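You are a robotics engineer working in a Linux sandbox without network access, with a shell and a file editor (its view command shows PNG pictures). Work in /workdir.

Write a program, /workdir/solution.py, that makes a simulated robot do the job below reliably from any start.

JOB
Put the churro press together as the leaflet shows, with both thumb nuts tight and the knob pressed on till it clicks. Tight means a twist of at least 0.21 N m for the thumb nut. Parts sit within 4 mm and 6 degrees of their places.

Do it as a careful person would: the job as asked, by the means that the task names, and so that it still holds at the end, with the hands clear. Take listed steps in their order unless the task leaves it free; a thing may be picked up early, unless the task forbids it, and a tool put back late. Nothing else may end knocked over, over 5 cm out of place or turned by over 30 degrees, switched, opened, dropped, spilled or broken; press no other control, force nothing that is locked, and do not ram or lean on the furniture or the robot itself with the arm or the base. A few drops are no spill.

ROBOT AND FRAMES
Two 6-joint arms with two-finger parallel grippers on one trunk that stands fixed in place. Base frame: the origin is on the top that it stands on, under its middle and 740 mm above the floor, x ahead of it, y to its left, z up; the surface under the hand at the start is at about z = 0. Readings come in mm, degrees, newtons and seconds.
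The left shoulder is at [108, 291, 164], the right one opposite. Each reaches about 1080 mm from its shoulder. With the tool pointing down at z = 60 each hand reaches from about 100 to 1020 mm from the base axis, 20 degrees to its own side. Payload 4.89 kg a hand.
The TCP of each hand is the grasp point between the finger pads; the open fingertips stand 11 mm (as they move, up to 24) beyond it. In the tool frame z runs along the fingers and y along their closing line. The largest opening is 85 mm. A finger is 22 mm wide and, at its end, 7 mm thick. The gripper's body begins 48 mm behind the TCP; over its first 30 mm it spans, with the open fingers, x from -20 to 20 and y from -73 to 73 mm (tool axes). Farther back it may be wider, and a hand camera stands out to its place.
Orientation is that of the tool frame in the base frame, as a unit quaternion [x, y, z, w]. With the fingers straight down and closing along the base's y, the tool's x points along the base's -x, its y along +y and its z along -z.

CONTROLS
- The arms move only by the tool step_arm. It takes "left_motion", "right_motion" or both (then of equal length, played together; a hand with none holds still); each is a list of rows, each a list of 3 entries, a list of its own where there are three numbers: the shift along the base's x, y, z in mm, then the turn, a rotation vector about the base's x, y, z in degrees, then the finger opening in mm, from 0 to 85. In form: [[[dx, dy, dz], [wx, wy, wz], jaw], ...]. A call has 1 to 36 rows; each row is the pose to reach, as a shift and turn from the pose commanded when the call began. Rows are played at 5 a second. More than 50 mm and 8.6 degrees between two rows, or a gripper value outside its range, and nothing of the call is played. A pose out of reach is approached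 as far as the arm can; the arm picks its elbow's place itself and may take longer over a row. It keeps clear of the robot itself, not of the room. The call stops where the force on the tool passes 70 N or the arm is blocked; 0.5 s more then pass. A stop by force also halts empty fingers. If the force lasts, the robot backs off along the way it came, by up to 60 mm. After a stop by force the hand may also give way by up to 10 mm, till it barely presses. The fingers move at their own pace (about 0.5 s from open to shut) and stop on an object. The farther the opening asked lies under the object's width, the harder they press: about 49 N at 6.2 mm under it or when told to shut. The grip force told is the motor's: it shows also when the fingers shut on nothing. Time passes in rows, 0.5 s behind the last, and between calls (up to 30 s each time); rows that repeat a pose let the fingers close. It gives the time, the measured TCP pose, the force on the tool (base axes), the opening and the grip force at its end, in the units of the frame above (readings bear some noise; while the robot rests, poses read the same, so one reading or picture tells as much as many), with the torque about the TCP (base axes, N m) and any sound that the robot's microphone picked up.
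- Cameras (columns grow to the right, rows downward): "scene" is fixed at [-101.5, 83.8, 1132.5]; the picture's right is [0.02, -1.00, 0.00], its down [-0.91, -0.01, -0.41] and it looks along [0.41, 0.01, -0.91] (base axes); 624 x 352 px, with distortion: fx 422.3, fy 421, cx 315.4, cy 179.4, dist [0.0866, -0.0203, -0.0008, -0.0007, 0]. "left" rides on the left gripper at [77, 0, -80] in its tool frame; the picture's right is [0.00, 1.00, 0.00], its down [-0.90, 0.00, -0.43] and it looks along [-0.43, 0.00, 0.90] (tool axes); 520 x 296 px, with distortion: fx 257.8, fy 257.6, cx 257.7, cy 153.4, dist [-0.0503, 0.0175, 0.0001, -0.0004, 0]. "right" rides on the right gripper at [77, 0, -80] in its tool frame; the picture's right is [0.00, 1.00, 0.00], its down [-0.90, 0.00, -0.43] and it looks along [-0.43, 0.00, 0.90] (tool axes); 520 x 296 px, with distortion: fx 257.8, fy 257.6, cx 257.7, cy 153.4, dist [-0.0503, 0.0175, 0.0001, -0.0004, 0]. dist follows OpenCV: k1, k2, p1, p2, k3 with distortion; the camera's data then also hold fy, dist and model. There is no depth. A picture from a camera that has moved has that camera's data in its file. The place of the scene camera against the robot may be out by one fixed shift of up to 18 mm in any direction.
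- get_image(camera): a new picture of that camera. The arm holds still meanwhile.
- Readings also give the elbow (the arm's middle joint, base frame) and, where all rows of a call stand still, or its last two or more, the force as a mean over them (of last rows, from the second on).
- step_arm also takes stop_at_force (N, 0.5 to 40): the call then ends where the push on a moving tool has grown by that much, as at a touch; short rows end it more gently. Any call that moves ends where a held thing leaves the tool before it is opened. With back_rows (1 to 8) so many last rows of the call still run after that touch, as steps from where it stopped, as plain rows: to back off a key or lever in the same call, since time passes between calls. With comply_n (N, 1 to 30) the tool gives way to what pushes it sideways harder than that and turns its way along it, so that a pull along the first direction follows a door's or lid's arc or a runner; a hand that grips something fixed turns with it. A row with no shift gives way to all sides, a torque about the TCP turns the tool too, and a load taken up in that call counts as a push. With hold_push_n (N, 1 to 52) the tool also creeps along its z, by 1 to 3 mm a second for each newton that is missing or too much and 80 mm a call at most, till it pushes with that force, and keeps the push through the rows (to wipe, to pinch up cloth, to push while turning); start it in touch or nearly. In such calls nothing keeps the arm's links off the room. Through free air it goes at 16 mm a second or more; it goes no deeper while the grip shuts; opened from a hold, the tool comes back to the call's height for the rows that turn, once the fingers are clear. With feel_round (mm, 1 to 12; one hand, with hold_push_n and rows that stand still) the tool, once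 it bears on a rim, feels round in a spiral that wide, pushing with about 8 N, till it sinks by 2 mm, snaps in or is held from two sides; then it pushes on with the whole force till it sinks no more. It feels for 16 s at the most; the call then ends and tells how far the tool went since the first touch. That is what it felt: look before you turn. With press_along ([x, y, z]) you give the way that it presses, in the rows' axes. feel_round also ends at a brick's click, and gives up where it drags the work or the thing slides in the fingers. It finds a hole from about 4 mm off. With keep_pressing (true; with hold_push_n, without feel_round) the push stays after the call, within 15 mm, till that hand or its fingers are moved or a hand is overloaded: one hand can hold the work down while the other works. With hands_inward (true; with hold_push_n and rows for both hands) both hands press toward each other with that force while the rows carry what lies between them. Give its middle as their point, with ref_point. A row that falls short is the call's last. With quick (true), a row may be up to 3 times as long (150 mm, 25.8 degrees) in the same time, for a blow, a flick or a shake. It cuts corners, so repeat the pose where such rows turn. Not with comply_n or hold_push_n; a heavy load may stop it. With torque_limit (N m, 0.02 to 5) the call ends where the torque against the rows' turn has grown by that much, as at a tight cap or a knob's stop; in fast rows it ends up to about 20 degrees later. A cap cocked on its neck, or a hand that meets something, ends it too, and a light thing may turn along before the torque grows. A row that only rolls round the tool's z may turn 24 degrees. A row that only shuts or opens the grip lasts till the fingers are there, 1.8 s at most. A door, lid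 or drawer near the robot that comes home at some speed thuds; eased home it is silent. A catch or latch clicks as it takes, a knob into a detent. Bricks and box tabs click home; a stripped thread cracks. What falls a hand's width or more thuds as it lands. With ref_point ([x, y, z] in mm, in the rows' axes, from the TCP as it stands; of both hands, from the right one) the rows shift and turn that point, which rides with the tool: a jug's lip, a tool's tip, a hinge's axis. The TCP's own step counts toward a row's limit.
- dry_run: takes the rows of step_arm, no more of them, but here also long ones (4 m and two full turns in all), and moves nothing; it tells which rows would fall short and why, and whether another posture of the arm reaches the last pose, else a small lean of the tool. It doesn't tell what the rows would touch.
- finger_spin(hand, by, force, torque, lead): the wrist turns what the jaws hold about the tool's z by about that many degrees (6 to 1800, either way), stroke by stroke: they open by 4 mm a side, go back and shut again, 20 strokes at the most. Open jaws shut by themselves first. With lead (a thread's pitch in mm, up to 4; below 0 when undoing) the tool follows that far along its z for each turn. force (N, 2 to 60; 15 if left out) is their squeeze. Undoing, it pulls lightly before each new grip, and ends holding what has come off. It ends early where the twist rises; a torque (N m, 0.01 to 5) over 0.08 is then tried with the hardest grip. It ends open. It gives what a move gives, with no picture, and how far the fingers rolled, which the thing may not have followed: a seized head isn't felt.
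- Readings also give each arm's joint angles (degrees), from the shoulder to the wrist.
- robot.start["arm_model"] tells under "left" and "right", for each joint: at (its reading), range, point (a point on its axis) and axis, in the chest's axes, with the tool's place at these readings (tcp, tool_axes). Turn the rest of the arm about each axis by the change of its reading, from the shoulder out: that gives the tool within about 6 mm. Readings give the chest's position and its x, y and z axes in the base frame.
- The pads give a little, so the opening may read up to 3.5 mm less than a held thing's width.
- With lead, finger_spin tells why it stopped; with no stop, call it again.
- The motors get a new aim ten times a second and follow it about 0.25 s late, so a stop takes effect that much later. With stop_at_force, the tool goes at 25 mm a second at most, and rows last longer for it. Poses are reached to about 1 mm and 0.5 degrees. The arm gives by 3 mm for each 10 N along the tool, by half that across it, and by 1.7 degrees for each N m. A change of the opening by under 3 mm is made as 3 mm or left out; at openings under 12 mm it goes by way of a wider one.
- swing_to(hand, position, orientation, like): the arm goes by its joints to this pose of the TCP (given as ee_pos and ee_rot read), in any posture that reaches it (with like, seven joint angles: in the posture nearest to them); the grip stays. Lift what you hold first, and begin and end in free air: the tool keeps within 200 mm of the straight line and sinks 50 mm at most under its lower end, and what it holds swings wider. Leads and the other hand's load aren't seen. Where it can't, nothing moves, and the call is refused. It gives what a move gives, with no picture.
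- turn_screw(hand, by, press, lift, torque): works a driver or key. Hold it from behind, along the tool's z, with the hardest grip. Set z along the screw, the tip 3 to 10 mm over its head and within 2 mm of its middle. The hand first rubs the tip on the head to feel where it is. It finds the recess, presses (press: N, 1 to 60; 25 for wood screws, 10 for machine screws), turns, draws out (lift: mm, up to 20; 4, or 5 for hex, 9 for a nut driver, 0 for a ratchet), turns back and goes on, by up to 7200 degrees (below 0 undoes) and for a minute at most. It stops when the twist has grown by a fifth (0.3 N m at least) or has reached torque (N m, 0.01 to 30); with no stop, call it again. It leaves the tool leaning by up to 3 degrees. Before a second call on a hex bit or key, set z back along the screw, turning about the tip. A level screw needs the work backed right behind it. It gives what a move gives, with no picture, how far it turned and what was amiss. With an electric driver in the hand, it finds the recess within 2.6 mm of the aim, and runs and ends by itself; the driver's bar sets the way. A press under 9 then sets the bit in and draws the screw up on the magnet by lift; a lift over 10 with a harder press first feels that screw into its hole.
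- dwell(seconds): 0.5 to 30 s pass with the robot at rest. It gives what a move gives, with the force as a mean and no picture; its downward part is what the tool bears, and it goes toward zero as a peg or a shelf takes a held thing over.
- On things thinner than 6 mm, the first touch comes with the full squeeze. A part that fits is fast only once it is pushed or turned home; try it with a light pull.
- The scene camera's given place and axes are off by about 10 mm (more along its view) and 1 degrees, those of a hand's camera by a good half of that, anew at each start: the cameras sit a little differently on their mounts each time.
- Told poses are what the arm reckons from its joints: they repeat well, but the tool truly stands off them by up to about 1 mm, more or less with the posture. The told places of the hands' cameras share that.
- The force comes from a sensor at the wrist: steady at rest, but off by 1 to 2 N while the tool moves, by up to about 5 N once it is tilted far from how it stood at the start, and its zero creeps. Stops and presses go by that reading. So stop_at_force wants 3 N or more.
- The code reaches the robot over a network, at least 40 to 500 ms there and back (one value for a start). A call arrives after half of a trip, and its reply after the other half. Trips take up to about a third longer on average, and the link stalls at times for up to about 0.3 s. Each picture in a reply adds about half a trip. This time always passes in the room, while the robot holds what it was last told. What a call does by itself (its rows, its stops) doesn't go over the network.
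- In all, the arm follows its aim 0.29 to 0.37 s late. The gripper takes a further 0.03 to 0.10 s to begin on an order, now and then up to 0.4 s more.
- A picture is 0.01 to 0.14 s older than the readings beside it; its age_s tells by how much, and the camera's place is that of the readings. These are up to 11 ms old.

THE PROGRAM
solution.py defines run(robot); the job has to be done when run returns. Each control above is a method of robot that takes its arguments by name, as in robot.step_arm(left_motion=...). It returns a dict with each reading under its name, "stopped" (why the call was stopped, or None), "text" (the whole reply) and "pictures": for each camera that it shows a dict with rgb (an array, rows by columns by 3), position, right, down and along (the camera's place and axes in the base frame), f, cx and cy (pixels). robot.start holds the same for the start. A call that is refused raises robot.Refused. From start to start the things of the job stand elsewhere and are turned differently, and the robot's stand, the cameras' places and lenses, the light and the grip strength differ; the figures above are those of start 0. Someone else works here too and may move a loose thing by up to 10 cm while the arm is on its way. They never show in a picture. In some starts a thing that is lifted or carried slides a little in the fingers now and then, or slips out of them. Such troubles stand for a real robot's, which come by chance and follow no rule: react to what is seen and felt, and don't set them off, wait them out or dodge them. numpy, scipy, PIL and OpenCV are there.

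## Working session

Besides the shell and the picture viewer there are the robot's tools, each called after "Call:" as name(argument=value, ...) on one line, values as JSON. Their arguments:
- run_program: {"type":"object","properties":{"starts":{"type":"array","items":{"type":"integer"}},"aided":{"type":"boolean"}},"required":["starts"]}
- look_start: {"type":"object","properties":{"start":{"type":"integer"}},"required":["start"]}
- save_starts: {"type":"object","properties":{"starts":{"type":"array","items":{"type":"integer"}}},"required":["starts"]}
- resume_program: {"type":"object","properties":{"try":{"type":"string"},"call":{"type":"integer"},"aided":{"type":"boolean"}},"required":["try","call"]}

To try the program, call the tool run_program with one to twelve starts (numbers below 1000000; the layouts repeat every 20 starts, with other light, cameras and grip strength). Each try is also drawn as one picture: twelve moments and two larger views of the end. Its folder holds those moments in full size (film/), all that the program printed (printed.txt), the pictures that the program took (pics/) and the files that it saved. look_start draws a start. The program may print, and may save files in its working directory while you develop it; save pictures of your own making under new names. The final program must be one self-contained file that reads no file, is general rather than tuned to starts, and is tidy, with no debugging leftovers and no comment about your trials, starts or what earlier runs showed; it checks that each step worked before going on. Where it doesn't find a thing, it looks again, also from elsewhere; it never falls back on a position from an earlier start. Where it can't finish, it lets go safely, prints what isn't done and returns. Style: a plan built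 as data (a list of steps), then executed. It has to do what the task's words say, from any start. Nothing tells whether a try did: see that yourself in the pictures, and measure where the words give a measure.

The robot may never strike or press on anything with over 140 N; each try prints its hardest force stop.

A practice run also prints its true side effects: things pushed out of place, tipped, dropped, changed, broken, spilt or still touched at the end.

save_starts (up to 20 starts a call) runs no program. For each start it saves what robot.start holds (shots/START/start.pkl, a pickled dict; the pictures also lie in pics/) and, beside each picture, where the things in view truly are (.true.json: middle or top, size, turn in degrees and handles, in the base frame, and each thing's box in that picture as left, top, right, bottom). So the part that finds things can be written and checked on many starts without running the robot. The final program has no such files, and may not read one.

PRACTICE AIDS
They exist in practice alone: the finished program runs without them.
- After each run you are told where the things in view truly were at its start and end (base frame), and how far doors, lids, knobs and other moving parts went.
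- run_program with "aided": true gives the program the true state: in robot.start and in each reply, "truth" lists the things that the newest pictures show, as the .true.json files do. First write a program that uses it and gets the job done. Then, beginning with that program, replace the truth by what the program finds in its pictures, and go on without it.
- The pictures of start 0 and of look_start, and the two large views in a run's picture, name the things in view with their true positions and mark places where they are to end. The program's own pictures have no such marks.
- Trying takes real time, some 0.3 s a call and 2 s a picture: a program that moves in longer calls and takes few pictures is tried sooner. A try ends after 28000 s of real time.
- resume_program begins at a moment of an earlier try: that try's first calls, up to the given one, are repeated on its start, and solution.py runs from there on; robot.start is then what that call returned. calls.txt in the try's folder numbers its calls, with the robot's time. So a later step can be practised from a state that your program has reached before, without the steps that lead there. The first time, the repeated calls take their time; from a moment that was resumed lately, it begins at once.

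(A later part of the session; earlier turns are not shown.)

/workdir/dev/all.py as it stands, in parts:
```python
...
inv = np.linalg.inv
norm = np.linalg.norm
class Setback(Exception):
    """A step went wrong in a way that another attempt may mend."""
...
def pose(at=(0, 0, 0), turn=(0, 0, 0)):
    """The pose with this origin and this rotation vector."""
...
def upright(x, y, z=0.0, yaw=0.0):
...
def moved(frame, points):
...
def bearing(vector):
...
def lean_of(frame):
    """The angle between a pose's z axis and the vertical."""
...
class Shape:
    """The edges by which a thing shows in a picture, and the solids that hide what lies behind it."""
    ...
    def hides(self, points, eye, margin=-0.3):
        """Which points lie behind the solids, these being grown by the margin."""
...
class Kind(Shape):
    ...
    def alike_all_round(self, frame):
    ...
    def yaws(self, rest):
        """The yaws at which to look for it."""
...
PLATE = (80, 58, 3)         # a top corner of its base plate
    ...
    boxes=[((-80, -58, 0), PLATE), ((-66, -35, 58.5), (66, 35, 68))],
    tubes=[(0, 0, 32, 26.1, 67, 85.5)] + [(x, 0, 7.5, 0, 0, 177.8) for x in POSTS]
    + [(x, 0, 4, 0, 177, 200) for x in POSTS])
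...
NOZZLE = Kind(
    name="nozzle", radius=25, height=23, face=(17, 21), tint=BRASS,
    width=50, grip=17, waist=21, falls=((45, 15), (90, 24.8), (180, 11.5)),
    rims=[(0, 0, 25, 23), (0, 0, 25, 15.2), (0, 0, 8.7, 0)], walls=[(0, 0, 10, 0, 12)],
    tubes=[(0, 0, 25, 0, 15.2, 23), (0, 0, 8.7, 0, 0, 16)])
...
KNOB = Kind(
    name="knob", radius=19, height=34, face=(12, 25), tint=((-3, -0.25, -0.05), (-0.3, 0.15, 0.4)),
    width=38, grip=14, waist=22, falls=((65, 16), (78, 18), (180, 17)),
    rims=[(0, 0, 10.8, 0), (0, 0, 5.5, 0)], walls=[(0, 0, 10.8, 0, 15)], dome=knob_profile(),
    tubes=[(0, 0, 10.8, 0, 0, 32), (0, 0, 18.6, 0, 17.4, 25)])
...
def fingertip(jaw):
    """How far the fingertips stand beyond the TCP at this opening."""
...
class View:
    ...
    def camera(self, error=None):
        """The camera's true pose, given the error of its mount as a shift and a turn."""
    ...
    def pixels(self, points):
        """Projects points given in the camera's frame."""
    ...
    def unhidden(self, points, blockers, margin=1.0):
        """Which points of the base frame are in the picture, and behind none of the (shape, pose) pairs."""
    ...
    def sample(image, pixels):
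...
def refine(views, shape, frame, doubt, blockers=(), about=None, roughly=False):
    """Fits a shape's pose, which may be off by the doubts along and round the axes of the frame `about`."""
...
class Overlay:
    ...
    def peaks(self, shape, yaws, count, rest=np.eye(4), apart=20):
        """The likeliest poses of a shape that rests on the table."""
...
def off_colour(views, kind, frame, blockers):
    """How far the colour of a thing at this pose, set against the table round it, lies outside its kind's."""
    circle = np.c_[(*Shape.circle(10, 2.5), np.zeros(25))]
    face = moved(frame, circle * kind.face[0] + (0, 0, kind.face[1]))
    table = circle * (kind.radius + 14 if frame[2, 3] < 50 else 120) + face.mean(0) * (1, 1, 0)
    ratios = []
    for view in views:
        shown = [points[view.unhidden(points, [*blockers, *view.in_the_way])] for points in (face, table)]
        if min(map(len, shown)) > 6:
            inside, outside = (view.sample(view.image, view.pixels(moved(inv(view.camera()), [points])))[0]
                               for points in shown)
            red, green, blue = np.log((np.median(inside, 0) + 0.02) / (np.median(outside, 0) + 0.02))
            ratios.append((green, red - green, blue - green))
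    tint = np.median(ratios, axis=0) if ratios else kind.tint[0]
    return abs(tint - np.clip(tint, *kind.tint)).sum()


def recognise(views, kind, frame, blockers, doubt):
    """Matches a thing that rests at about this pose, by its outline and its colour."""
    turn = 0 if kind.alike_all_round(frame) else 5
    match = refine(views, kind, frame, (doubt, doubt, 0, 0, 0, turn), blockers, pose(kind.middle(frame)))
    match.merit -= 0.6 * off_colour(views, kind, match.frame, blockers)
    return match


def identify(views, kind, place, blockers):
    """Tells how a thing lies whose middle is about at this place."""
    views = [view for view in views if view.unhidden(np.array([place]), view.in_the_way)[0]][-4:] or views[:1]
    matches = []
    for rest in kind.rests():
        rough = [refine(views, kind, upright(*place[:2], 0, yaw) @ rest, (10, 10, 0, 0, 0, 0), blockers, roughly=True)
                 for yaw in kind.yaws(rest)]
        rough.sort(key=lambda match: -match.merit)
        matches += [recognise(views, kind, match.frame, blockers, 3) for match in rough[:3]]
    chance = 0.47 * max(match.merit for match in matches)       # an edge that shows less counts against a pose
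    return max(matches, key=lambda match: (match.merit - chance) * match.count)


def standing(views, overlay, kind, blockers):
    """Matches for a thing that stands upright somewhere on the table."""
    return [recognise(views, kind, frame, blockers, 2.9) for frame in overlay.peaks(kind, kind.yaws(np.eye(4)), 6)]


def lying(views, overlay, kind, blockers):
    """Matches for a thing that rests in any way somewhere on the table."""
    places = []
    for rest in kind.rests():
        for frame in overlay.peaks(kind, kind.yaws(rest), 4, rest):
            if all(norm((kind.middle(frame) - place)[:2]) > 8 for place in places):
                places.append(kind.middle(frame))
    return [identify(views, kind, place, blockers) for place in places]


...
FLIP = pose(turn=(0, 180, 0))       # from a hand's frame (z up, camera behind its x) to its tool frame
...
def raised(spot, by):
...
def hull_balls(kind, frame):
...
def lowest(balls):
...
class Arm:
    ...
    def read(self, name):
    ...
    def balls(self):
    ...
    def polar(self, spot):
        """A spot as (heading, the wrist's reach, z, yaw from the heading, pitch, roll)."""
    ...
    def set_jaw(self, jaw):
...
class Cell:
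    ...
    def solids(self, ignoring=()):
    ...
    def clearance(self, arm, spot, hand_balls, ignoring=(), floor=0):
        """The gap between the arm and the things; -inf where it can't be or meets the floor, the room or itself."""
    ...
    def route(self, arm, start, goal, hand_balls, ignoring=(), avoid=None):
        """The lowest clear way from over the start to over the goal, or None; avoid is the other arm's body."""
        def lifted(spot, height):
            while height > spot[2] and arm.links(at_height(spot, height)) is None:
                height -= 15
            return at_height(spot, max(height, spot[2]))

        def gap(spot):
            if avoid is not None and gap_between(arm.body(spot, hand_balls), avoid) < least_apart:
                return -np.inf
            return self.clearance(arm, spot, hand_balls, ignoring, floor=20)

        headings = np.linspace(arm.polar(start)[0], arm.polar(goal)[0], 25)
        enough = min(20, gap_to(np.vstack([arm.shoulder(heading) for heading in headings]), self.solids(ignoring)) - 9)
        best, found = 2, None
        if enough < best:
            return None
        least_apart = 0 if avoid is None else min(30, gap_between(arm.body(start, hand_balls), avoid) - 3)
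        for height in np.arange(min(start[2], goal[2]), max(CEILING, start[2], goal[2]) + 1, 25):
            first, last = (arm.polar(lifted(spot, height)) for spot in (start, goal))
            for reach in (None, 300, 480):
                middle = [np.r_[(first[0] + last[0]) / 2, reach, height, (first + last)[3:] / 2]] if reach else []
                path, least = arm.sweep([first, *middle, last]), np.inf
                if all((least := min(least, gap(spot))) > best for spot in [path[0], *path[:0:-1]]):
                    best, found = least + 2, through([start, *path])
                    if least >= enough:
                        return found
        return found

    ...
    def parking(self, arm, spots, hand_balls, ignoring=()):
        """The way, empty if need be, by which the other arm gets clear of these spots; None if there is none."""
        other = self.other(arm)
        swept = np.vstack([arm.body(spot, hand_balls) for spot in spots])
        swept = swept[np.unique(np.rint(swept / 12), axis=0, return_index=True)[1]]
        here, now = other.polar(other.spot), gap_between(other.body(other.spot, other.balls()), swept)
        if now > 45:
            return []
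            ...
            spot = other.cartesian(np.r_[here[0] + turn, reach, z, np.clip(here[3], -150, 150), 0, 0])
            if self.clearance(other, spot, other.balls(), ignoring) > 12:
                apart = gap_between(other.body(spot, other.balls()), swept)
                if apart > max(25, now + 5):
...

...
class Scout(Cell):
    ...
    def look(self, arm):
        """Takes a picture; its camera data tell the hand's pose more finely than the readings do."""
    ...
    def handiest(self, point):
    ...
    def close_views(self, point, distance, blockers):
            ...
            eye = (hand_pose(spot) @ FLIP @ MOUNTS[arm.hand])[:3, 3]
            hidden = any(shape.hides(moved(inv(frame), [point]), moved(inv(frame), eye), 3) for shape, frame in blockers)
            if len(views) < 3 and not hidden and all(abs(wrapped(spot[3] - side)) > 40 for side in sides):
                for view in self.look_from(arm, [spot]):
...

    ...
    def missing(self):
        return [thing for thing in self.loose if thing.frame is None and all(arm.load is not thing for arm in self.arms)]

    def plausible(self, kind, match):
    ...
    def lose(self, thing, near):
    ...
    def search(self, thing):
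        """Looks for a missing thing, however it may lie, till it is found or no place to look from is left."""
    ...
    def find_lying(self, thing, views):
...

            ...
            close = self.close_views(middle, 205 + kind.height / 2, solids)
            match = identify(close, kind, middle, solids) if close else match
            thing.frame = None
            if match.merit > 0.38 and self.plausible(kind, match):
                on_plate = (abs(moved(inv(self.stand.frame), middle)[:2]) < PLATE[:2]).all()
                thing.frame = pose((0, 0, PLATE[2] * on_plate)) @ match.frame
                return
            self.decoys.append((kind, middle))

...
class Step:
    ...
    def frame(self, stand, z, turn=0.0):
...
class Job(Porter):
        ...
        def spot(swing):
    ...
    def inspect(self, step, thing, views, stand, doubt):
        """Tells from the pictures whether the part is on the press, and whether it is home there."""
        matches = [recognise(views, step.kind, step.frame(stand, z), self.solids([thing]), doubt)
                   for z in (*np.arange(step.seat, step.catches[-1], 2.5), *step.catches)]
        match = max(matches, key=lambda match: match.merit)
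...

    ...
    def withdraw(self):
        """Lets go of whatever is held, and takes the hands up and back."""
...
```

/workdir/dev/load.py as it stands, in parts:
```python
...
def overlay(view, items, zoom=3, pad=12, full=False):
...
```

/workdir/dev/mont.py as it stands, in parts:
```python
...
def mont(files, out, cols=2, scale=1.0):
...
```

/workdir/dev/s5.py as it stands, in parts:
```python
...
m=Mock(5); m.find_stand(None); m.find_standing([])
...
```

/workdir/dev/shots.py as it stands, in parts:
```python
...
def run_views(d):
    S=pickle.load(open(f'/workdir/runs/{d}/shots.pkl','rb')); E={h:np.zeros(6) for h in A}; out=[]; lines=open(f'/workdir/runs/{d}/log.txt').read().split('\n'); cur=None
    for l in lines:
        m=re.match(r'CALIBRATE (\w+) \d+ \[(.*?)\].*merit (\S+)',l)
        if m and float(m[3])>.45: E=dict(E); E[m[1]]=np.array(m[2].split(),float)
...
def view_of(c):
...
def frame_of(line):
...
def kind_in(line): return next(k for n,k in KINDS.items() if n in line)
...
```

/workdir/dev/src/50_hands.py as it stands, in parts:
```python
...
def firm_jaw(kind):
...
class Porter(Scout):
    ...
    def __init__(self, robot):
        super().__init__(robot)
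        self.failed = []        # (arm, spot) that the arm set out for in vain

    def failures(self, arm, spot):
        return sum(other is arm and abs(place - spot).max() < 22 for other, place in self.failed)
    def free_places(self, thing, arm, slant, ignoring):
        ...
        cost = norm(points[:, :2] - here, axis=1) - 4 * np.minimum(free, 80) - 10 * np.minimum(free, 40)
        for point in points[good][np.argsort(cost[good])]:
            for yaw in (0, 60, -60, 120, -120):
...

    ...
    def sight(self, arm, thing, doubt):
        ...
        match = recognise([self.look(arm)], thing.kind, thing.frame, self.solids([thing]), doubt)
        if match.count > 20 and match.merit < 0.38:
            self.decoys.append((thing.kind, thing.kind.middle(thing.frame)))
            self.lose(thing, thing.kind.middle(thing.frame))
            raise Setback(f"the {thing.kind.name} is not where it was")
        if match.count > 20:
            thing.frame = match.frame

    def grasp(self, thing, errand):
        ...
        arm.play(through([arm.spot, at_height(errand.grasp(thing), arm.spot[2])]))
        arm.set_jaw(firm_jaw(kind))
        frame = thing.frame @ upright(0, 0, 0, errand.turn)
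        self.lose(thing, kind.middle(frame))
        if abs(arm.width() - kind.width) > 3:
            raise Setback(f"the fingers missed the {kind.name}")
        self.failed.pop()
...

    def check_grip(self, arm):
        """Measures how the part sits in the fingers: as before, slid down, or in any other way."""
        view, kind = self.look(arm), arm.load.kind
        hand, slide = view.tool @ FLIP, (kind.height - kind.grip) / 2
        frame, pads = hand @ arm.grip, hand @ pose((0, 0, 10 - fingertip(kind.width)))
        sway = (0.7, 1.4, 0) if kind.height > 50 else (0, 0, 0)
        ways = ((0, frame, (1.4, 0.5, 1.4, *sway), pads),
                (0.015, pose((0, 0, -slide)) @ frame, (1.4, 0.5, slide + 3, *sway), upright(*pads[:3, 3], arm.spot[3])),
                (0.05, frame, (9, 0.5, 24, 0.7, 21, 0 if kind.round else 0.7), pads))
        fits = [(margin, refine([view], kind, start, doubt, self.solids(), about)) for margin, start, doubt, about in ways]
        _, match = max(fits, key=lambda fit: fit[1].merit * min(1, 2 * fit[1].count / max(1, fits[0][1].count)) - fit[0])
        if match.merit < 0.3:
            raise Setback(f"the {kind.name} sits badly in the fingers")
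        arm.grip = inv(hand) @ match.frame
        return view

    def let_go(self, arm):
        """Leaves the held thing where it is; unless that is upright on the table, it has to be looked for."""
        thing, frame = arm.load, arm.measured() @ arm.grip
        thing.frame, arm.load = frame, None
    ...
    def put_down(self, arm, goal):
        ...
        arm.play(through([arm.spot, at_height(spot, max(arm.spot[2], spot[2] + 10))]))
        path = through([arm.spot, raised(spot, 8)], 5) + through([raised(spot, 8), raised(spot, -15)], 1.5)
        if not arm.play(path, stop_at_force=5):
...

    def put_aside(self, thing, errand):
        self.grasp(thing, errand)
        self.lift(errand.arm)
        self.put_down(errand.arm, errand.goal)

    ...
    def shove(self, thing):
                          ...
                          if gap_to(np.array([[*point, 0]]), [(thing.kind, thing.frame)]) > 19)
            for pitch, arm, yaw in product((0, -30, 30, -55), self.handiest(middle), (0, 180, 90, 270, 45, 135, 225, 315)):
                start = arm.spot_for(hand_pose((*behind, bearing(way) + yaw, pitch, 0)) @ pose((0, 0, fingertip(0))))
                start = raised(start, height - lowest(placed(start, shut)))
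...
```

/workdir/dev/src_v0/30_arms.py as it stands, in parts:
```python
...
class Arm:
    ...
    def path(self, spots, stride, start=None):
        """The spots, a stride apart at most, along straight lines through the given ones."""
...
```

View /workdir/work/m.png

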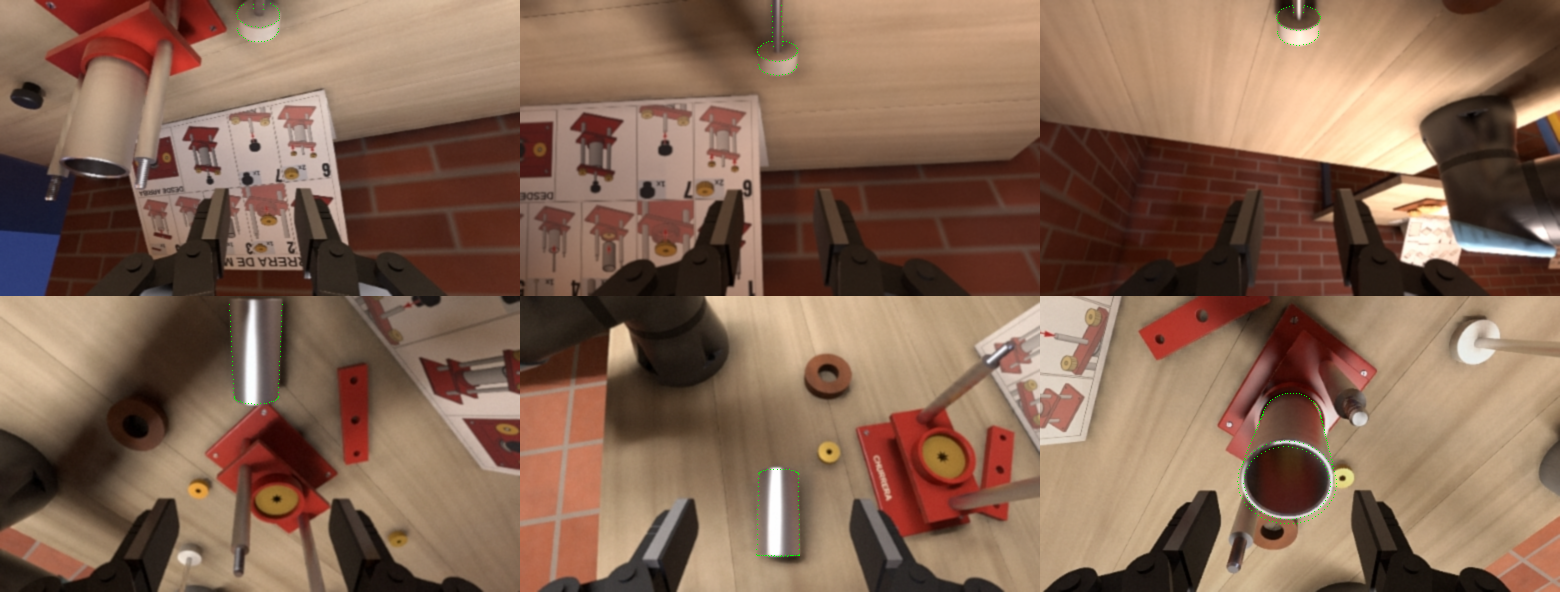

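```bash
cd /workdir/dev; cat > e1.py <<'EOF'
from shots import *
import glob,os
def tint(views,kind,frame):
    k=dataclasses.replace(kind,tint=((0,0,0),(0,0,0))); out=[]
    circle = np.c_[(*Shape.circle(10, 2.5), np.zeros(25))]
    face = moved(frame, circle * kind.face[0] + (0, 0, kind.face[1]))
    table = circle * (kind.radius + 14 if frame[2, 3] < 50 else 120) + face.mean(0) * (1, 1, 0)
    view=views[0]
    shown = [p[view.unhidden(p, view.in_the_way)] for p in (face, table)]
    if min(map(len,shown))<=6: return None
    i,o=(view.sample(view.image, view.pixels(moved(inv(view.camera()), [p])))[0] for p in shown)
    r,g,b=np.log((np.median(i,0)+.02)/(np.median(o,0)+.02)); return np.array([g,r-g,b-g])
import dataclasses
for d in sorted(glob.glob('/workdir/runs/'+sys.argv[1])):
    V=run_views(os.path.basename(d))
    for c in V:
        ls=[l for l in c['lines'] if l.strip().startswith('rec')]
        if not ls or any(l.startswith('FIND_L') for l in c['lines']): continue
        nxt=[l for l in c['lines'] if l.startswith(('SIGHT','INSPECT','Setback'))]
        l=max(ls,key=lambda l:float(re.search(r'merit (\S+)',l)[1])); m=float(re.search(r'merit (\S+)',l)[1])
        if m<0.5 and 'n0' not in l[-3:]:
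            k,f,v=kind_in(l),frame_of(l),view_of(c); pen=off_colour([v],k,f,[])
            print(d[-7:],c['i'],l[6:].replace('  ',' '),f'pen {0.6*pen:.2f}',tint([v],k,f),nxt[0][:32] if nxt else '')
EOF
python e1.py '027*'
```

```text
_start0 23  barrel [ 307.8 -114.6  0. ] y0.0 l0.0 merit 0.48 n210 pen 0.00 [-0.88 -0.08  0.17] SIGHT barrel err [0.8 0.4 0. ] t
_start0 42  plunger [257.5 49.7 179.8] y89.9 l0.0 merit -0.37 n160 pen 0.68 [-0.99  0.18  0.08] Setback: the plunger is not to b
_start0 45  plunger [259.6 49.9 79.7] y90.0 l0.0 merit 0.33 n123 pen 0.53 [-0.59  0.29 -0.01] INSPECT plunger [259.6  49.9  79
_start1 41  barrel [486.5 314.4 25.4] y-134.2 l90.0 merit 0.34 n62 pen 0.34 [ 0.77 -0.16  0.2 ] Setback: the barrel is not where
_start1 48  barrel [484.5 313.1 25.4] y-133.6 l90.0 merit 0.39 n131 pen 0.18 [ 0.5  -0.18  0.16] SIGHT barrel err [-1.  -2.1 -0.6
_start1 78  barrel [177. 175.7 25.4] y-100.2 l90.0 merit 0.32 n87 pen 0.12 [ 0.4  -0.13  0.22] Setback: the barrel is not where
_start1 139  knob [315.4 -46.5 14.5] y90.6 l78.0 merit 0.40 n50 pen 0.00 [-1.55  0.    0.16] SIGHT knob err [  1.3 -10.9  -1.
_start1 140  knob [317.7 -42.3 14.5] y89.0 l78.0 merit 0.18 n129 pen 0.00 [-1.4  -0.06  0.22] Setback: the knob is not where i
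_start1 158  knob [309.6 -42.7 14.5] y84.6 l78.0 merit 0.48 n115 pen 0.00 [-0.82 -0.06  0.21] SIGHT knob err [-1.8 -2.2 -1. ] 
_start1 169  knob [307.9 -58.5 14.5] y16.3 l78.0 merit 0.46 n126 pen 0.00 [-1.44 -0.01  0.18] SIGHT knob err [ 1.9 -3.8 -1. ] 
_start1 172  knob [326.6 -59.1  0. ] y37.6 l0.0 merit 0.40 n34 pen 0.00 [-0.98 -0.04  0.22] SIGHT knob err [-4.4  4.9  0. ] 
_start1 173  knob [325.6 -64.7  0. ] y37.6 l0.0 merit 0.48 n85 pen 0.00 [-1.64  0.05  0.18] SIGHT knob err [-5.4 -0.7  0. ] 
_start4 72  plunger [412.4 169.7 22.6] y-24.7 l96.0 merit 0.41 n57 pen 0.12 [-0.15 -0.01 -0.  ] SIGHT plunger err [ -0.1   1.9 -
_start4 74  plunger [411.5 171.3 22.6] y-22.5 l96.0 merit 0.37 n66 pen 0.01 [ 0.12 -0.01  0.04] Setback: the plunger is not wher
_start4 92  plunger [512.6 244.8 22.6] y-3.6 l96.0 merit 0.31 n74 pen 0.21 [-0.31  0.03  0.  ] Setback: the plunger is not wher
_start4 99  plunger [512.5 243.7 22.6] y-4.3 l96.0 merit 0.27 n76 pen 0.24 [-0.33  0.08  0.01] Setback: the plunger is not wher
_start4 117  plunger [412.5 329.9 22.6] y109.5 l96.0 merit 0.16 n64 pen 0.50 [-0.72  0.06 -0.05] Setback: the plunger is not wher
_start5 25  nozzle [360.  99.8 57. ] y90.0 l0.0 merit 0.27 n14 pen 0.31 [-0.92  0.19 -0.74] Setback: the nozzle is not to be
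_start5 34  barrel [360.2 99.8 80. ] y90.0 l0.0 merit 0.43 n180 pen 0.41 [-1.53  0.79 -0.3 ] Setback: the barrel is not to be
_start5 43  plunger [358. 101.4 180. ] y90.0 l0.0 merit -0.12 n146 pen 0.46 [-0.67  0.15  0.17] Setback: the plunger is not to b
_start5 144  thumb nut [236.4 -87.3 14.8] y180.0 l180.0 merit 0.43 n136 pen 0.00 [ 0.4   0.12 -0.56] SIGHT thumb nut [] 
_start6 22  barrel [209.1 50.8  0. ] y0.0 l0.0 merit -0.03 n214 pen 0.17 [ 0.48 -0.02  0.03] Setback: the barrel is not where
_start6 40  plunger [309.6 98.6 79.2] y90.0 l0.0 merit -0.17 n71 pen 0.80 [-0.84  0.51  0.01] Setback: the plunger is not to b
_start6 52  thumb nut [212.2 -89.4  0. ] y0.0 l0.0 merit 0.37 n120 pen 0.34 [-0.96  0.24 -0.79] Setback: the thumb nut is not wh
_start7 37  plunger [310.6 99.5 79.6] y89.8 l0.0 merit -0.12 n80 pen 0.78 [-0.84  0.48  0.03] Setback: the plunger is not to b
```

```bash
cd /workdir/dev; grep -n "idn knob\|FIND_LYING knob\|PLAN knob" /workdir/runs/027_start1/log.txt | cut -c1-150; python - <<'EOF'
from shots import *
V=run_views('027_start1'); ims=[]
for j,c in enumerate(V):
    ls=[l for l in c['lines'] if 'idn knob' in l]
    if ls and len(ims)<18:
        f=frame_of(ls[0]); n=int(re.search(r'(\d) views',ls[0])[1])
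        for cc in V[j-n+1:j+1]:
            t=[t for t in cc['truth'] if 'knob' in t['name']]; print(cc['i'],cc['shot']['cam'],np.round(cc['shot']['position']),t and (t[0]['centre'],t[0]['tilt'],t[0]['yaw']))
            im=overlay(view_of(cc),[(KNOB,f)],zoom=3.5,pad=12); ims.append(cv2.resize(im,(240,240)))
mont(ims,M,6)
EOF
```

```text
1307:PLAN knob left turn 300 slant 0 goal [360.1 150.5 232.3] y-44.8 l0.0 park 19 
1355:   idn knob 3 views [313.5 -38.6  14.5] y92.5 l78.0 merit 0.51 n239
1356:FIND_LYING knob 3 views [313.5 -38.6  14.5] y92.5 l78.0 err [-1.2 -3.  -1. ] tilt 99 yaw -84.0 [29s]
1357:PLAN knob right turn 0 slant 75 goal [308.7 -59.1   8.8] y37.6 l65.0 park 0 
1386:   idn knob 3 views [312.8 -38.7  14.5] y92.1 l78.0 merit 0.48 n238
1387:FIND_LYING knob 3 views [312.8 -38.7  14.5] y92.1 l78.0 err [-1.8 -3.1 -1. ] tilt 99 yaw -84.0 [34s]
1388:PLAN knob right turn 180 slant -65 goal [320.9 -49.7   0. ] y37.6 l0.0 park 0 
1424:   idn knob 3 views [312.2 -43.5  14.5] y91.4 l78.0 merit 0.49 n239
1425:FIND_LYING knob 3 views [312.2 -43.5  14.5] y91.4 l78.0 err [-1.2 -2.9 -1. ] tilt 99 yaw -76.0 [29s]
1426:PLAN knob left turn 180 slant -95 goal [331.5 -60.8   8.8] y-46.5 l65.0 park 12 
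1481:   idn knob 3 views [304.2 -51.6  14.5] y5.8 l78.0 merit 0.44 n217
1482:FIND_LYING knob 3 views [304.2 -51.6  14.5] y5.8 l78.0 err [-1.2  0.1 -1. ] tilt 99 yaw -26.0 [29s]
1483:PLAN knob right turn 0 slant 35 goal [320.9 -49.7   0. ] y37.6 l0.0 park 0 
1522:PLAN knob right turn 0 slant 0 goal [360.1 150.5 232.3] y45.2 l0.0 park 0 
1544:PLAN knob right turn 330 slant 0 goal [360.1 150.5 232.3] y45.2 l0.0 park 0 
1582:   idn knob 3 views [333.4 -66.2  34. ] y180.0 l180.0 merit 0.74 n237
1583:FIND_LYING knob 3 views [333.4 -66.2  34. ] y180.0 l180.0 err [0.4 0.8 0. ] tilt 180 yaw -75.0 [30s]
1584:PLAN knob right turn 45 slant 125 goal [307.7 -59.8  14.5] y37.6 l78.0 park 0 [5s]
1637:   idn knob 3 views [301.7 -61.6   8.8] y39.5 l65.0 merit 0.67 n218
1638:FIND_LYING knob 3 views [301.7 -61.6   8.8] y39.5 l65.0 err [1.6 0.2 0. ] tilt 65 yaw -95.0 [27s]
1639:PLAN knob right turn 0 slant 35 goal [320.9 -49.7   0. ] y37.6 l0.0 park 0 
1678:PLAN knob right turn 30 slant 0 goal [360.1 150.5 232.3] y45.2 l0.0 park 0 
1724:   idn knob 3 views [440.1 -50.3  34. ] y180.0 l180.0 merit 0.74 n237
1725:FIND_LYING knob 3 views [440.1 -50.3  34. ] y180.0 l180.0 err [0.1 0.7 0. ] tilt 180 yaw -81.0 [24s]
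1726:PLAN knob right turn 75 slant 125 goal [426.4 -57.4  14.5] y29.6 l78.0 park 0 [4s]
1782:   idn knob 3 views [422.1 -61.5   8.8] y23.5 l65.0 merit 0.69 n220
1783:FIND_LYING knob 3 views [422.1 -61.5   8.8] y23.5 l65.0 err [1.3 0.6 0. ] tilt 65 yaw -112.0 [30s]
1784:PLAN knob right turn 0 slant 35 goal [440.9 -49.2   0. ] y29.6 l0.0 park 0 
1823:PLAN knob right turn 0 slant 0 goal [360.1 150.5 232.3] y90.2 l0.0 park 0 
136 right [267. 101. 199.] ([314.0, -19.0, 19.0], 99, -84.0)
137 right [ 218. -104.  199.] ([314.0, -19.0, 19.0], 99, -84.0)
138 right [427. -81. 199.] ([314.0, -19.0, 19.0], 99, -84.0)
144 right [268. 101. 199.] ([314.0, -19.0, 19.0], 99, -84.0)
145 right [ 217. -104.  199.] ([314.0, -19.0, 19.0], 99, -84.0)
146 right [428. -82. 199.] ([314.0, -19.0, 19.0], 99, -84.0)
153 right [268.  96. 199.] ([313.0, -24.0, 19.0], 99, -76.0)
154 right [ 216. -109.  199.] ([313.0, -24.0, 19.0], 99, -76.0)
155 right [426. -88. 199.] ([313.0, -24.0, 19.0], 99, -76.0)
164 right [285.  74. 199.] ([322.0, -50.0, 19.0], 99, -26.0)
165 right [ 222. -127.  199.] ([322.0, -50.0, 19.0], 99, -26.0)
166 right [ 434. -118.  198.] ([322.0, -50.0, 19.0], 99, -26.0)
181 right [300.  58. 198.] ([333.0, -67.0, 17.0], 180, -75.0)
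182 right [ 227. -140.  198.] ([333.0, -67.0, 17.0], 180, -75.0)
183 right [ 439. -141.  198.] ([333.0, -67.0, 17.0], 180, -75.0)
192 right [274.  71. 197.] ([312.0, -52.0, 16.0], 65, -95.0)
193 right [ 212. -132.  197.] ([312.0, -52.0, 16.0], 65, -95.0)
194 right [ 422. -120.  197.] ([312.0, -52.0, 16.0], 65, -95.0)
```

View /workdir/work/m.png

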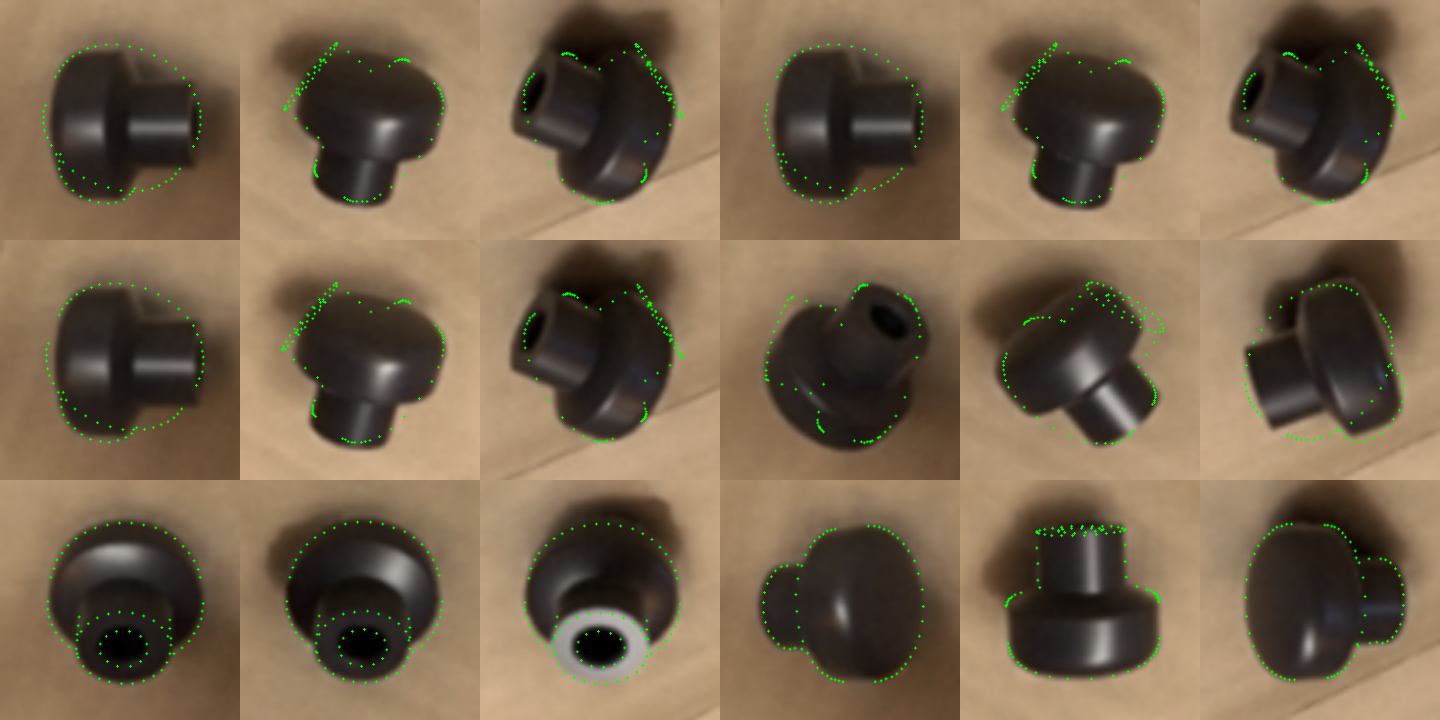

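```bash
cd /workdir/dev; cat > ed.py <<'EOF'
def sub(f,a,b,n=1):
    f=f if '/' in f or '.' in f else __import__('glob').glob(f'/workdir/dev/src/{f}*')[0]
    s=open(f).read(); assert s.count(a)>=1,(f,a); open(f,'w').write(s.replace(a,b,n))
EOF
python - <<'EOF'
from ed import sub
sub('10','falls=((65, 16), (78, 18), (180, 17))','falls=((65, 16), (80, 18), (99, 19), (180, 17))')
sub('10','tubes=[(0, 0, 32, 26.1, 67, 85.5)]','tubes=[(0, 0, 32, 27.5, 67, 85.5)]')
sub('25','''    return abs(tint - np.clip(tint, *kind.tint)).sum()


def recognise(views, kind, frame, blockers, doubt):
    """Matches a thing that rests at about this pose, by its outline and its colour."""
''','''    return abs(tint - np.clip(tint, *kind.tint))


def recognise(views, kind, frame, blockers, doubt, colour=(0, 0, 0)):
    """Matches a thing that rests at about this pose; colour tells how much the terms of its tint count."""
''')
sub('25','''    match.merit -= 0.6 * off_colour(views, kind, match.frame, blockers)
''','''    match.merit -= off_colour(views, kind, match.frame, blockers) @ colour
''')
sub('25','def identify(views, kind, place, blockers):','def identify(views, kind, place, blockers, colour):')
sub('25','recognise(views, kind, match.frame, blockers, 3) for','recognise(views, kind, match.frame, blockers, 3, colour) for')
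sub('25','''def standing(views, overlay, kind, blockers):
    """Matches for a thing that stands upright somewhere on the table."""
    return [recognise(views, kind, frame, blockers, 2.9) for frame in overlay.peaks(kind, kind.yaws(np.eye(4)), 6)]
''','''def propped(views, kind, match, blockers):
    """The match itself, or a clearly better one in which the thing rests partly on something else."""
    about = upright(*kind.middle(match.frame), bearing(match.frame[:, 2]))
    turns = (15, 15, 0) if kind.alike_all_round(match.frame) else (0, 15, 3) if kind.round else (10, 10, 1.4)
    other = refine(views, kind, pose((0, 0, 6)) @ match.frame, (1.4, 1.4, 7, *turns), blockers, pose((0, 0, 6)) @ about)
    return other if other.merit > match.merit + 0.07 else match


def standing(views, overlay, kind, blockers):
    """Matches for a thing that stands upright somewhere on the table."""
    frames = overlay.peaks(kind, kind.yaws(np.eye(4)), 6)
    return [recognise(views, kind, frame, blockers, 2.9, (0.6, 0.6, 0.6)) for frame in frames]
''')
sub('25','return [identify(views, kind, place, blockers) for place in places]','return [identify(views, kind, place, blockers, (0.3, 0.6, 0.6)) for place in places]')
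sub('45','''            match = identify(close, kind, middle, solids) if close else match
''','''            if close:
                match = propped(close, kind, identify(close, kind, middle, solids, (0.1, 0.3, 0.3)), solids)
''')
sub('45','''                on_plate = (abs(moved(inv(self.stand.frame), middle)[:2]) < PLATE[:2]).all()
                thing.frame = pose((0, 0, PLATE[2] * on_plate)) @ match.frame
''','''                floor = PLATE[2] * (abs(moved(inv(self.stand.frame), middle)[:2]) < PLATE[:2]).all()
                thing.frame = pose((0, 0, max(0, floor - lowest(hull_balls(kind, match.frame))))) @ match.frame
''')
sub('45','''            hidden = any(shape.hides(moved(inv(frame), [point]), moved(inv(frame), eye), 3) for shape, frame in blockers)
''','''            hidden = any(shape.hides(moved(inv(at), [point]), moved(inv(at), eye), 3) for shape, at in blockers)
''')
sub('45','''        return [thing for thing in self.loose if thing.frame is None and all(arm.load is not thing for arm in self.arms)]
''','''        return [thing for thing in self.loose if thing.frame is None and thing not in [arm.load for arm in self.arms]]
''')
sub('40','''            for reach in (None, 300, 480):
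                middle = [np.r_[(first[0] + last[0]) / 2, reach, height, (first + last)[3:] / 2]] if reach else []
''','''            for reach, shares in ((0, ()), (300, (0.5,)), (480, (0.5,)), (300, (0, 1)), (200, (0, 1))):
                middle = [first + share * (last - first) for share in shares]
                middle = [np.r_[polar[0], reach, height, polar[3:]] for polar in middle]
''')
sub('40','''            if self.clearance(other, spot, other.balls(), ignoring) > 12:
''','''            if other.side * (here[0] + turn) > -60 and self.clearance(other, spot, other.balls(), ignoring) > 12:
''')
# hands
s=open('src/50_hands.py').read()
a=s.index('    def check_grip'); b=s.index('    def let_go')
s=s[:a]+'''    def check_grip(self, arm):
        """Measures how the part sits in the fingers: as before, slid down, or in any other way."""
        view, kind = self.look(arm), arm.load.kind
        hand = view.tool @ FLIP
        frame, pads = hand @ arm.grip, hand @ pose((0, 0, 10 - fingertip(kind.width)))
        level, slide = upright(*pads[:3, 3], arm.spot[3]), (kind.height - kind.grip) / 2 * (lean_of(arm.grip) < 10)
        sway = (0.7, 1.4, 0) if kind.height > 50 else (0, 0, 0)
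        same, slid, free = (refine([view], kind, start, doubt, self.solids(), about) for start, doubt, about in (
            (frame, (1.4, 0.5, 1.4, *sway), pads),
            (pose((0, 0, -slide)) @ frame, (1.4, 0.5, slide + 4, *sway), level),
            (frame, (9, 0.5, 15, 0.7, 21, 0 if kind.round else 0.7), pads)))
        match, _ = max((same, 0), (slid, 2.5), (free, 8),     # a change must be borne out by so many more edge points
                       key=lambda fit: fit[0].merit * min(same.count, 2 * fit[0].count) - fit[1])
        if match.merit < 0.3:
            raise Setback(f"the {kind.name} sits badly in the fingers")
        arm.grip = inv(hand) @ match.frame
        return view

'''+s[b:]
open('src/50_hands.py','w').write(s)
sub('50','''        arm.set_jaw(firm_jaw(kind))
        frame = thing.frame @ upright(0, 0, 0, errand.turn)
        self.lose(thing, kind.middle(frame))
''','''        frame = thing.frame @ upright(0, 0, 0, errand.turn)
        self.lose(thing, kind.middle(frame))
        arm.set_jaw(firm_jaw(kind))
''')
sub('50','match.merit < 0.38','match.merit < 0.35')
sub('50','raised(spot, -15)], 1.5)','raised(spot, -30)], 1.5)')
sub('50','''        self.failed = []        # (arm, spot) that the arm set out for in vain
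''','''        self.failed = []        # (arm, spot) that the arm set out for in vain
        self.awkward = []       # (thing, place) from where it had to be moved
''')
sub('50','''        for point in points[good]''','''        cost += sum(300 * (norm(points[:, :2] - place, axis=1) < 60) for each, place in self.awkward if each is thing)
        for point in points[good]''')
sub('50','''    def put_aside(self, thing, errand):
''','''    def put_aside(self, thing, errand):
        if lean_of(thing.frame) < 5:
            self.awkward.append((thing, thing.frame[:2, 3]))
''')
sub('50','''            for pitch, arm, yaw in product((0, -30, 30, -55), self.handiest(middle), (0, 180, 90, 270, 45, 135, 225, 315)):
''','''            for pitch, yaw, arm in product((0, -30, 30, -55), (0, 180, 90, 270, 45, 135, 225, 315), self.arms):
''')
sub('60','''        matches = [recognise(views, step.kind, step.frame(stand, z), self.solids([thing]), doubt)
''','''        colour = (0, 0.6, 0.6) if step.kind is NOZZLE else (0, 0, 0)       # by its outline it is like the empty cup
        matches = [recognise(views, step.kind, step.frame(stand, z), self.solids([thing]), doubt, colour)
''')
sub('60','''            self.lose(thing, thing.kind.middle(thing.frame))
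            raise Setback(f"neither''','''            self.lose(thing, thing.kind.middle(thing.frame))
            self.withdraw()
            raise Setback(f"neither''')
EOF
python s5.py 2>&1 | cut -c1-200 | tail -8; cat > e2.py <<'EOF'
from shots import *
import glob,os
NM={'nozzle':'star nozzle','barrel':'press barrel','yoke':'yoke bar','knob':'plunger knob'}
for d in sorted(glob.glob('/workdir/runs/'+sys.argv[1])):
    V=run_views(os.path.basename(d))
    for j,c in enumerate(V):
        ls=[l for l in c['lines'] if l.strip().startswith('idn')]
        if not ls: continue
        k=kind_in(ls[0]); f=frame_of(ls[0]); n=int(re.search(r'(\d) views',ls[0])[1]); vs=[view_of(x) for x in V[j-n+1:j+1]]
        T=[t for x in V[j-n+1:j+1] for t in x['truth'] if t['name']==NM.get(k.name,k.name)]
        t=min(T,key=lambda t:norm(k.middle(f)-t['centre'])) if T else None
        t0=time.time(); m=identify(vs,k,k.middle(f),[],(0.1,0.3,0.3)); t1=time.time(); p=propped(vs,k,m,[])
        print(d[-7:],c['i'],k.name,f'l{lean_of(m.frame):.0f} m{m.merit:.2f}', '' if p is m else f'propped l{lean_of(p.frame):.0f} m{p.merit:.2f}', t and (t['tilt'],k.middle(p.frame)-t['centre']),f'{t1-t0:.0f}+{time.time()-t1:.0f}s',flush=True)
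EOF
export OMP_NUM_THREADS=1; (python e2.py '027*[0-1]' > /tmp/a.txt 2>&1 & python e2.py '027*[4-7]' >/tmp/b.txt 2>&1; wait); cat /tmp/a.txt /tmp/b.txt
```

```text
 route right [ 279. -100.  235.   45.    0.    0.] False
 route right [ 279. -100.  235.   15.    0.    0.] False
 route right [ 279. -100.  235.   60.    0.    0.] False
 route right [ 279. -100.  235.    0.    0.    0.] False
 route right [ 279. -100.  235.   75.    0.    0.] False
 route right [ 279. -100.  235.  -15.    0.    0.] False
 route right [ 279. -100.  235.   90.    0.    0.] False
None
_start0 36 plunger l0 m0.69  (0, array([-0.56, -0.  , -0.5 ])) 3+1s
_start1 40 barrel l90 m0.53  (90, array([-0.83, -0.92, -0.6 ])) 2+0s
_start1 47 barrel l90 m0.55  (90, array([-0.79, -1.11, -0.6 ])) 2+0s
_start1 57 barrel l90 m0.68  (90, array([ 2.3 , -1.58,  0.4 ])) 2+0s
_start1 72 barrel l90 m0.67  (90, array([ 0.41, -1.07,  0.4 ])) 2+0s
_start1 83 barrel l90 m0.65  (90, array([-0.08, -1.1 , -0.6 ])) 2+0s
_start1 110 yoke l0 m0.83  (0, array([1.1 , 0.13, 0.  ])) 3+0s
_start1 138 knob l99 m0.68  (99, array([ 0.15, -0.39,  0.  ])) 2+0s
_start1 146 knob l99 m0.68  (99, array([ 0.05, -0.18,  0.  ])) 3+0s
_start1 155 knob l99 m0.66  (99, array([0.58, 0.22, 0.  ])) 3+0s
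_start1 166 knob l99 m0.73  (99, array([ 0.86, -0.39, -0.  ])) 3+0s
_start1 183 knob l180 m0.74  (180, array([0.46, 0.82, 0.  ])) 3+1s
_start1 194 knob l65 m0.68  (65, array([1.56, 0.21, 0.  ])) 3+0s
_start1 209 knob l180 m0.75  (180, array([0.17, 0.62, 0.  ])) 3+1s
_start1 220 knob l65 m0.68  (65, array([1.54, 0.75, 0.  ])) 3+0s
_start4 24 nozzle l180 m0.73  None 2+1s
_start4 34 nozzle l45 m0.71  (45, array([-0.05,  0.65,  0.  ])) 2+0s
_start4 61 plunger l0 m0.73  (0, array([-0.43, -0.14, -0.5 ])) 3+1s
_start4 71 plunger l96 m0.51 propped l91 m0.63 (88, array([-0.37,  0.4 , -4.75])) 3+0s
_start4 80 plunger l96 m0.53 propped l91 m0.67 (88, array([-0.04,  0.6 , -4.71])) 3+0s
_start4 91 plunger l96 m0.62  (96, array([-1.02,  0.42, -0.  ])) 3+0s
_start4 98 plunger l96 m0.60  (96, array([-0.28, -0.07,  0.  ])) 3+0s
_start4 105 plunger l96 m0.60  (96, array([-0.95,  0.15,  0.  ])) 3+0s
_start4 116 plunger l96 m0.60  (96, array([-0.18, -0.77,  0.  ])) 3+0s
_start5 62 thumb nut l0 m0.75  (0, array([ 0.14,  0.39, -0.5 ])) 1+1s
_start5 141 thumb nut l180 m0.67  None 1+1s
_start5 152 thumb nut l90 m0.41  (90, array([-0.47,  0.6 , -0.1 ])) 1+0s
_start5 167 thumb nut l0 m0.77  (0, array([-0.36, -0.29, -0.5 ])) 1+1s
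_start6 28 barrel l0 m0.78  (0, array([-0.2 , -0.85,  0.  ])) 2+1s
_start6 57 thumb nut l0 m0.74  (0, array([-0.34, -0.31, -0.5 ])) 1+1s
_start7 62 thumb nut l0 m0.76  (0, array([ 1.04, -0.55, -0.5 ])) 1+1s
```

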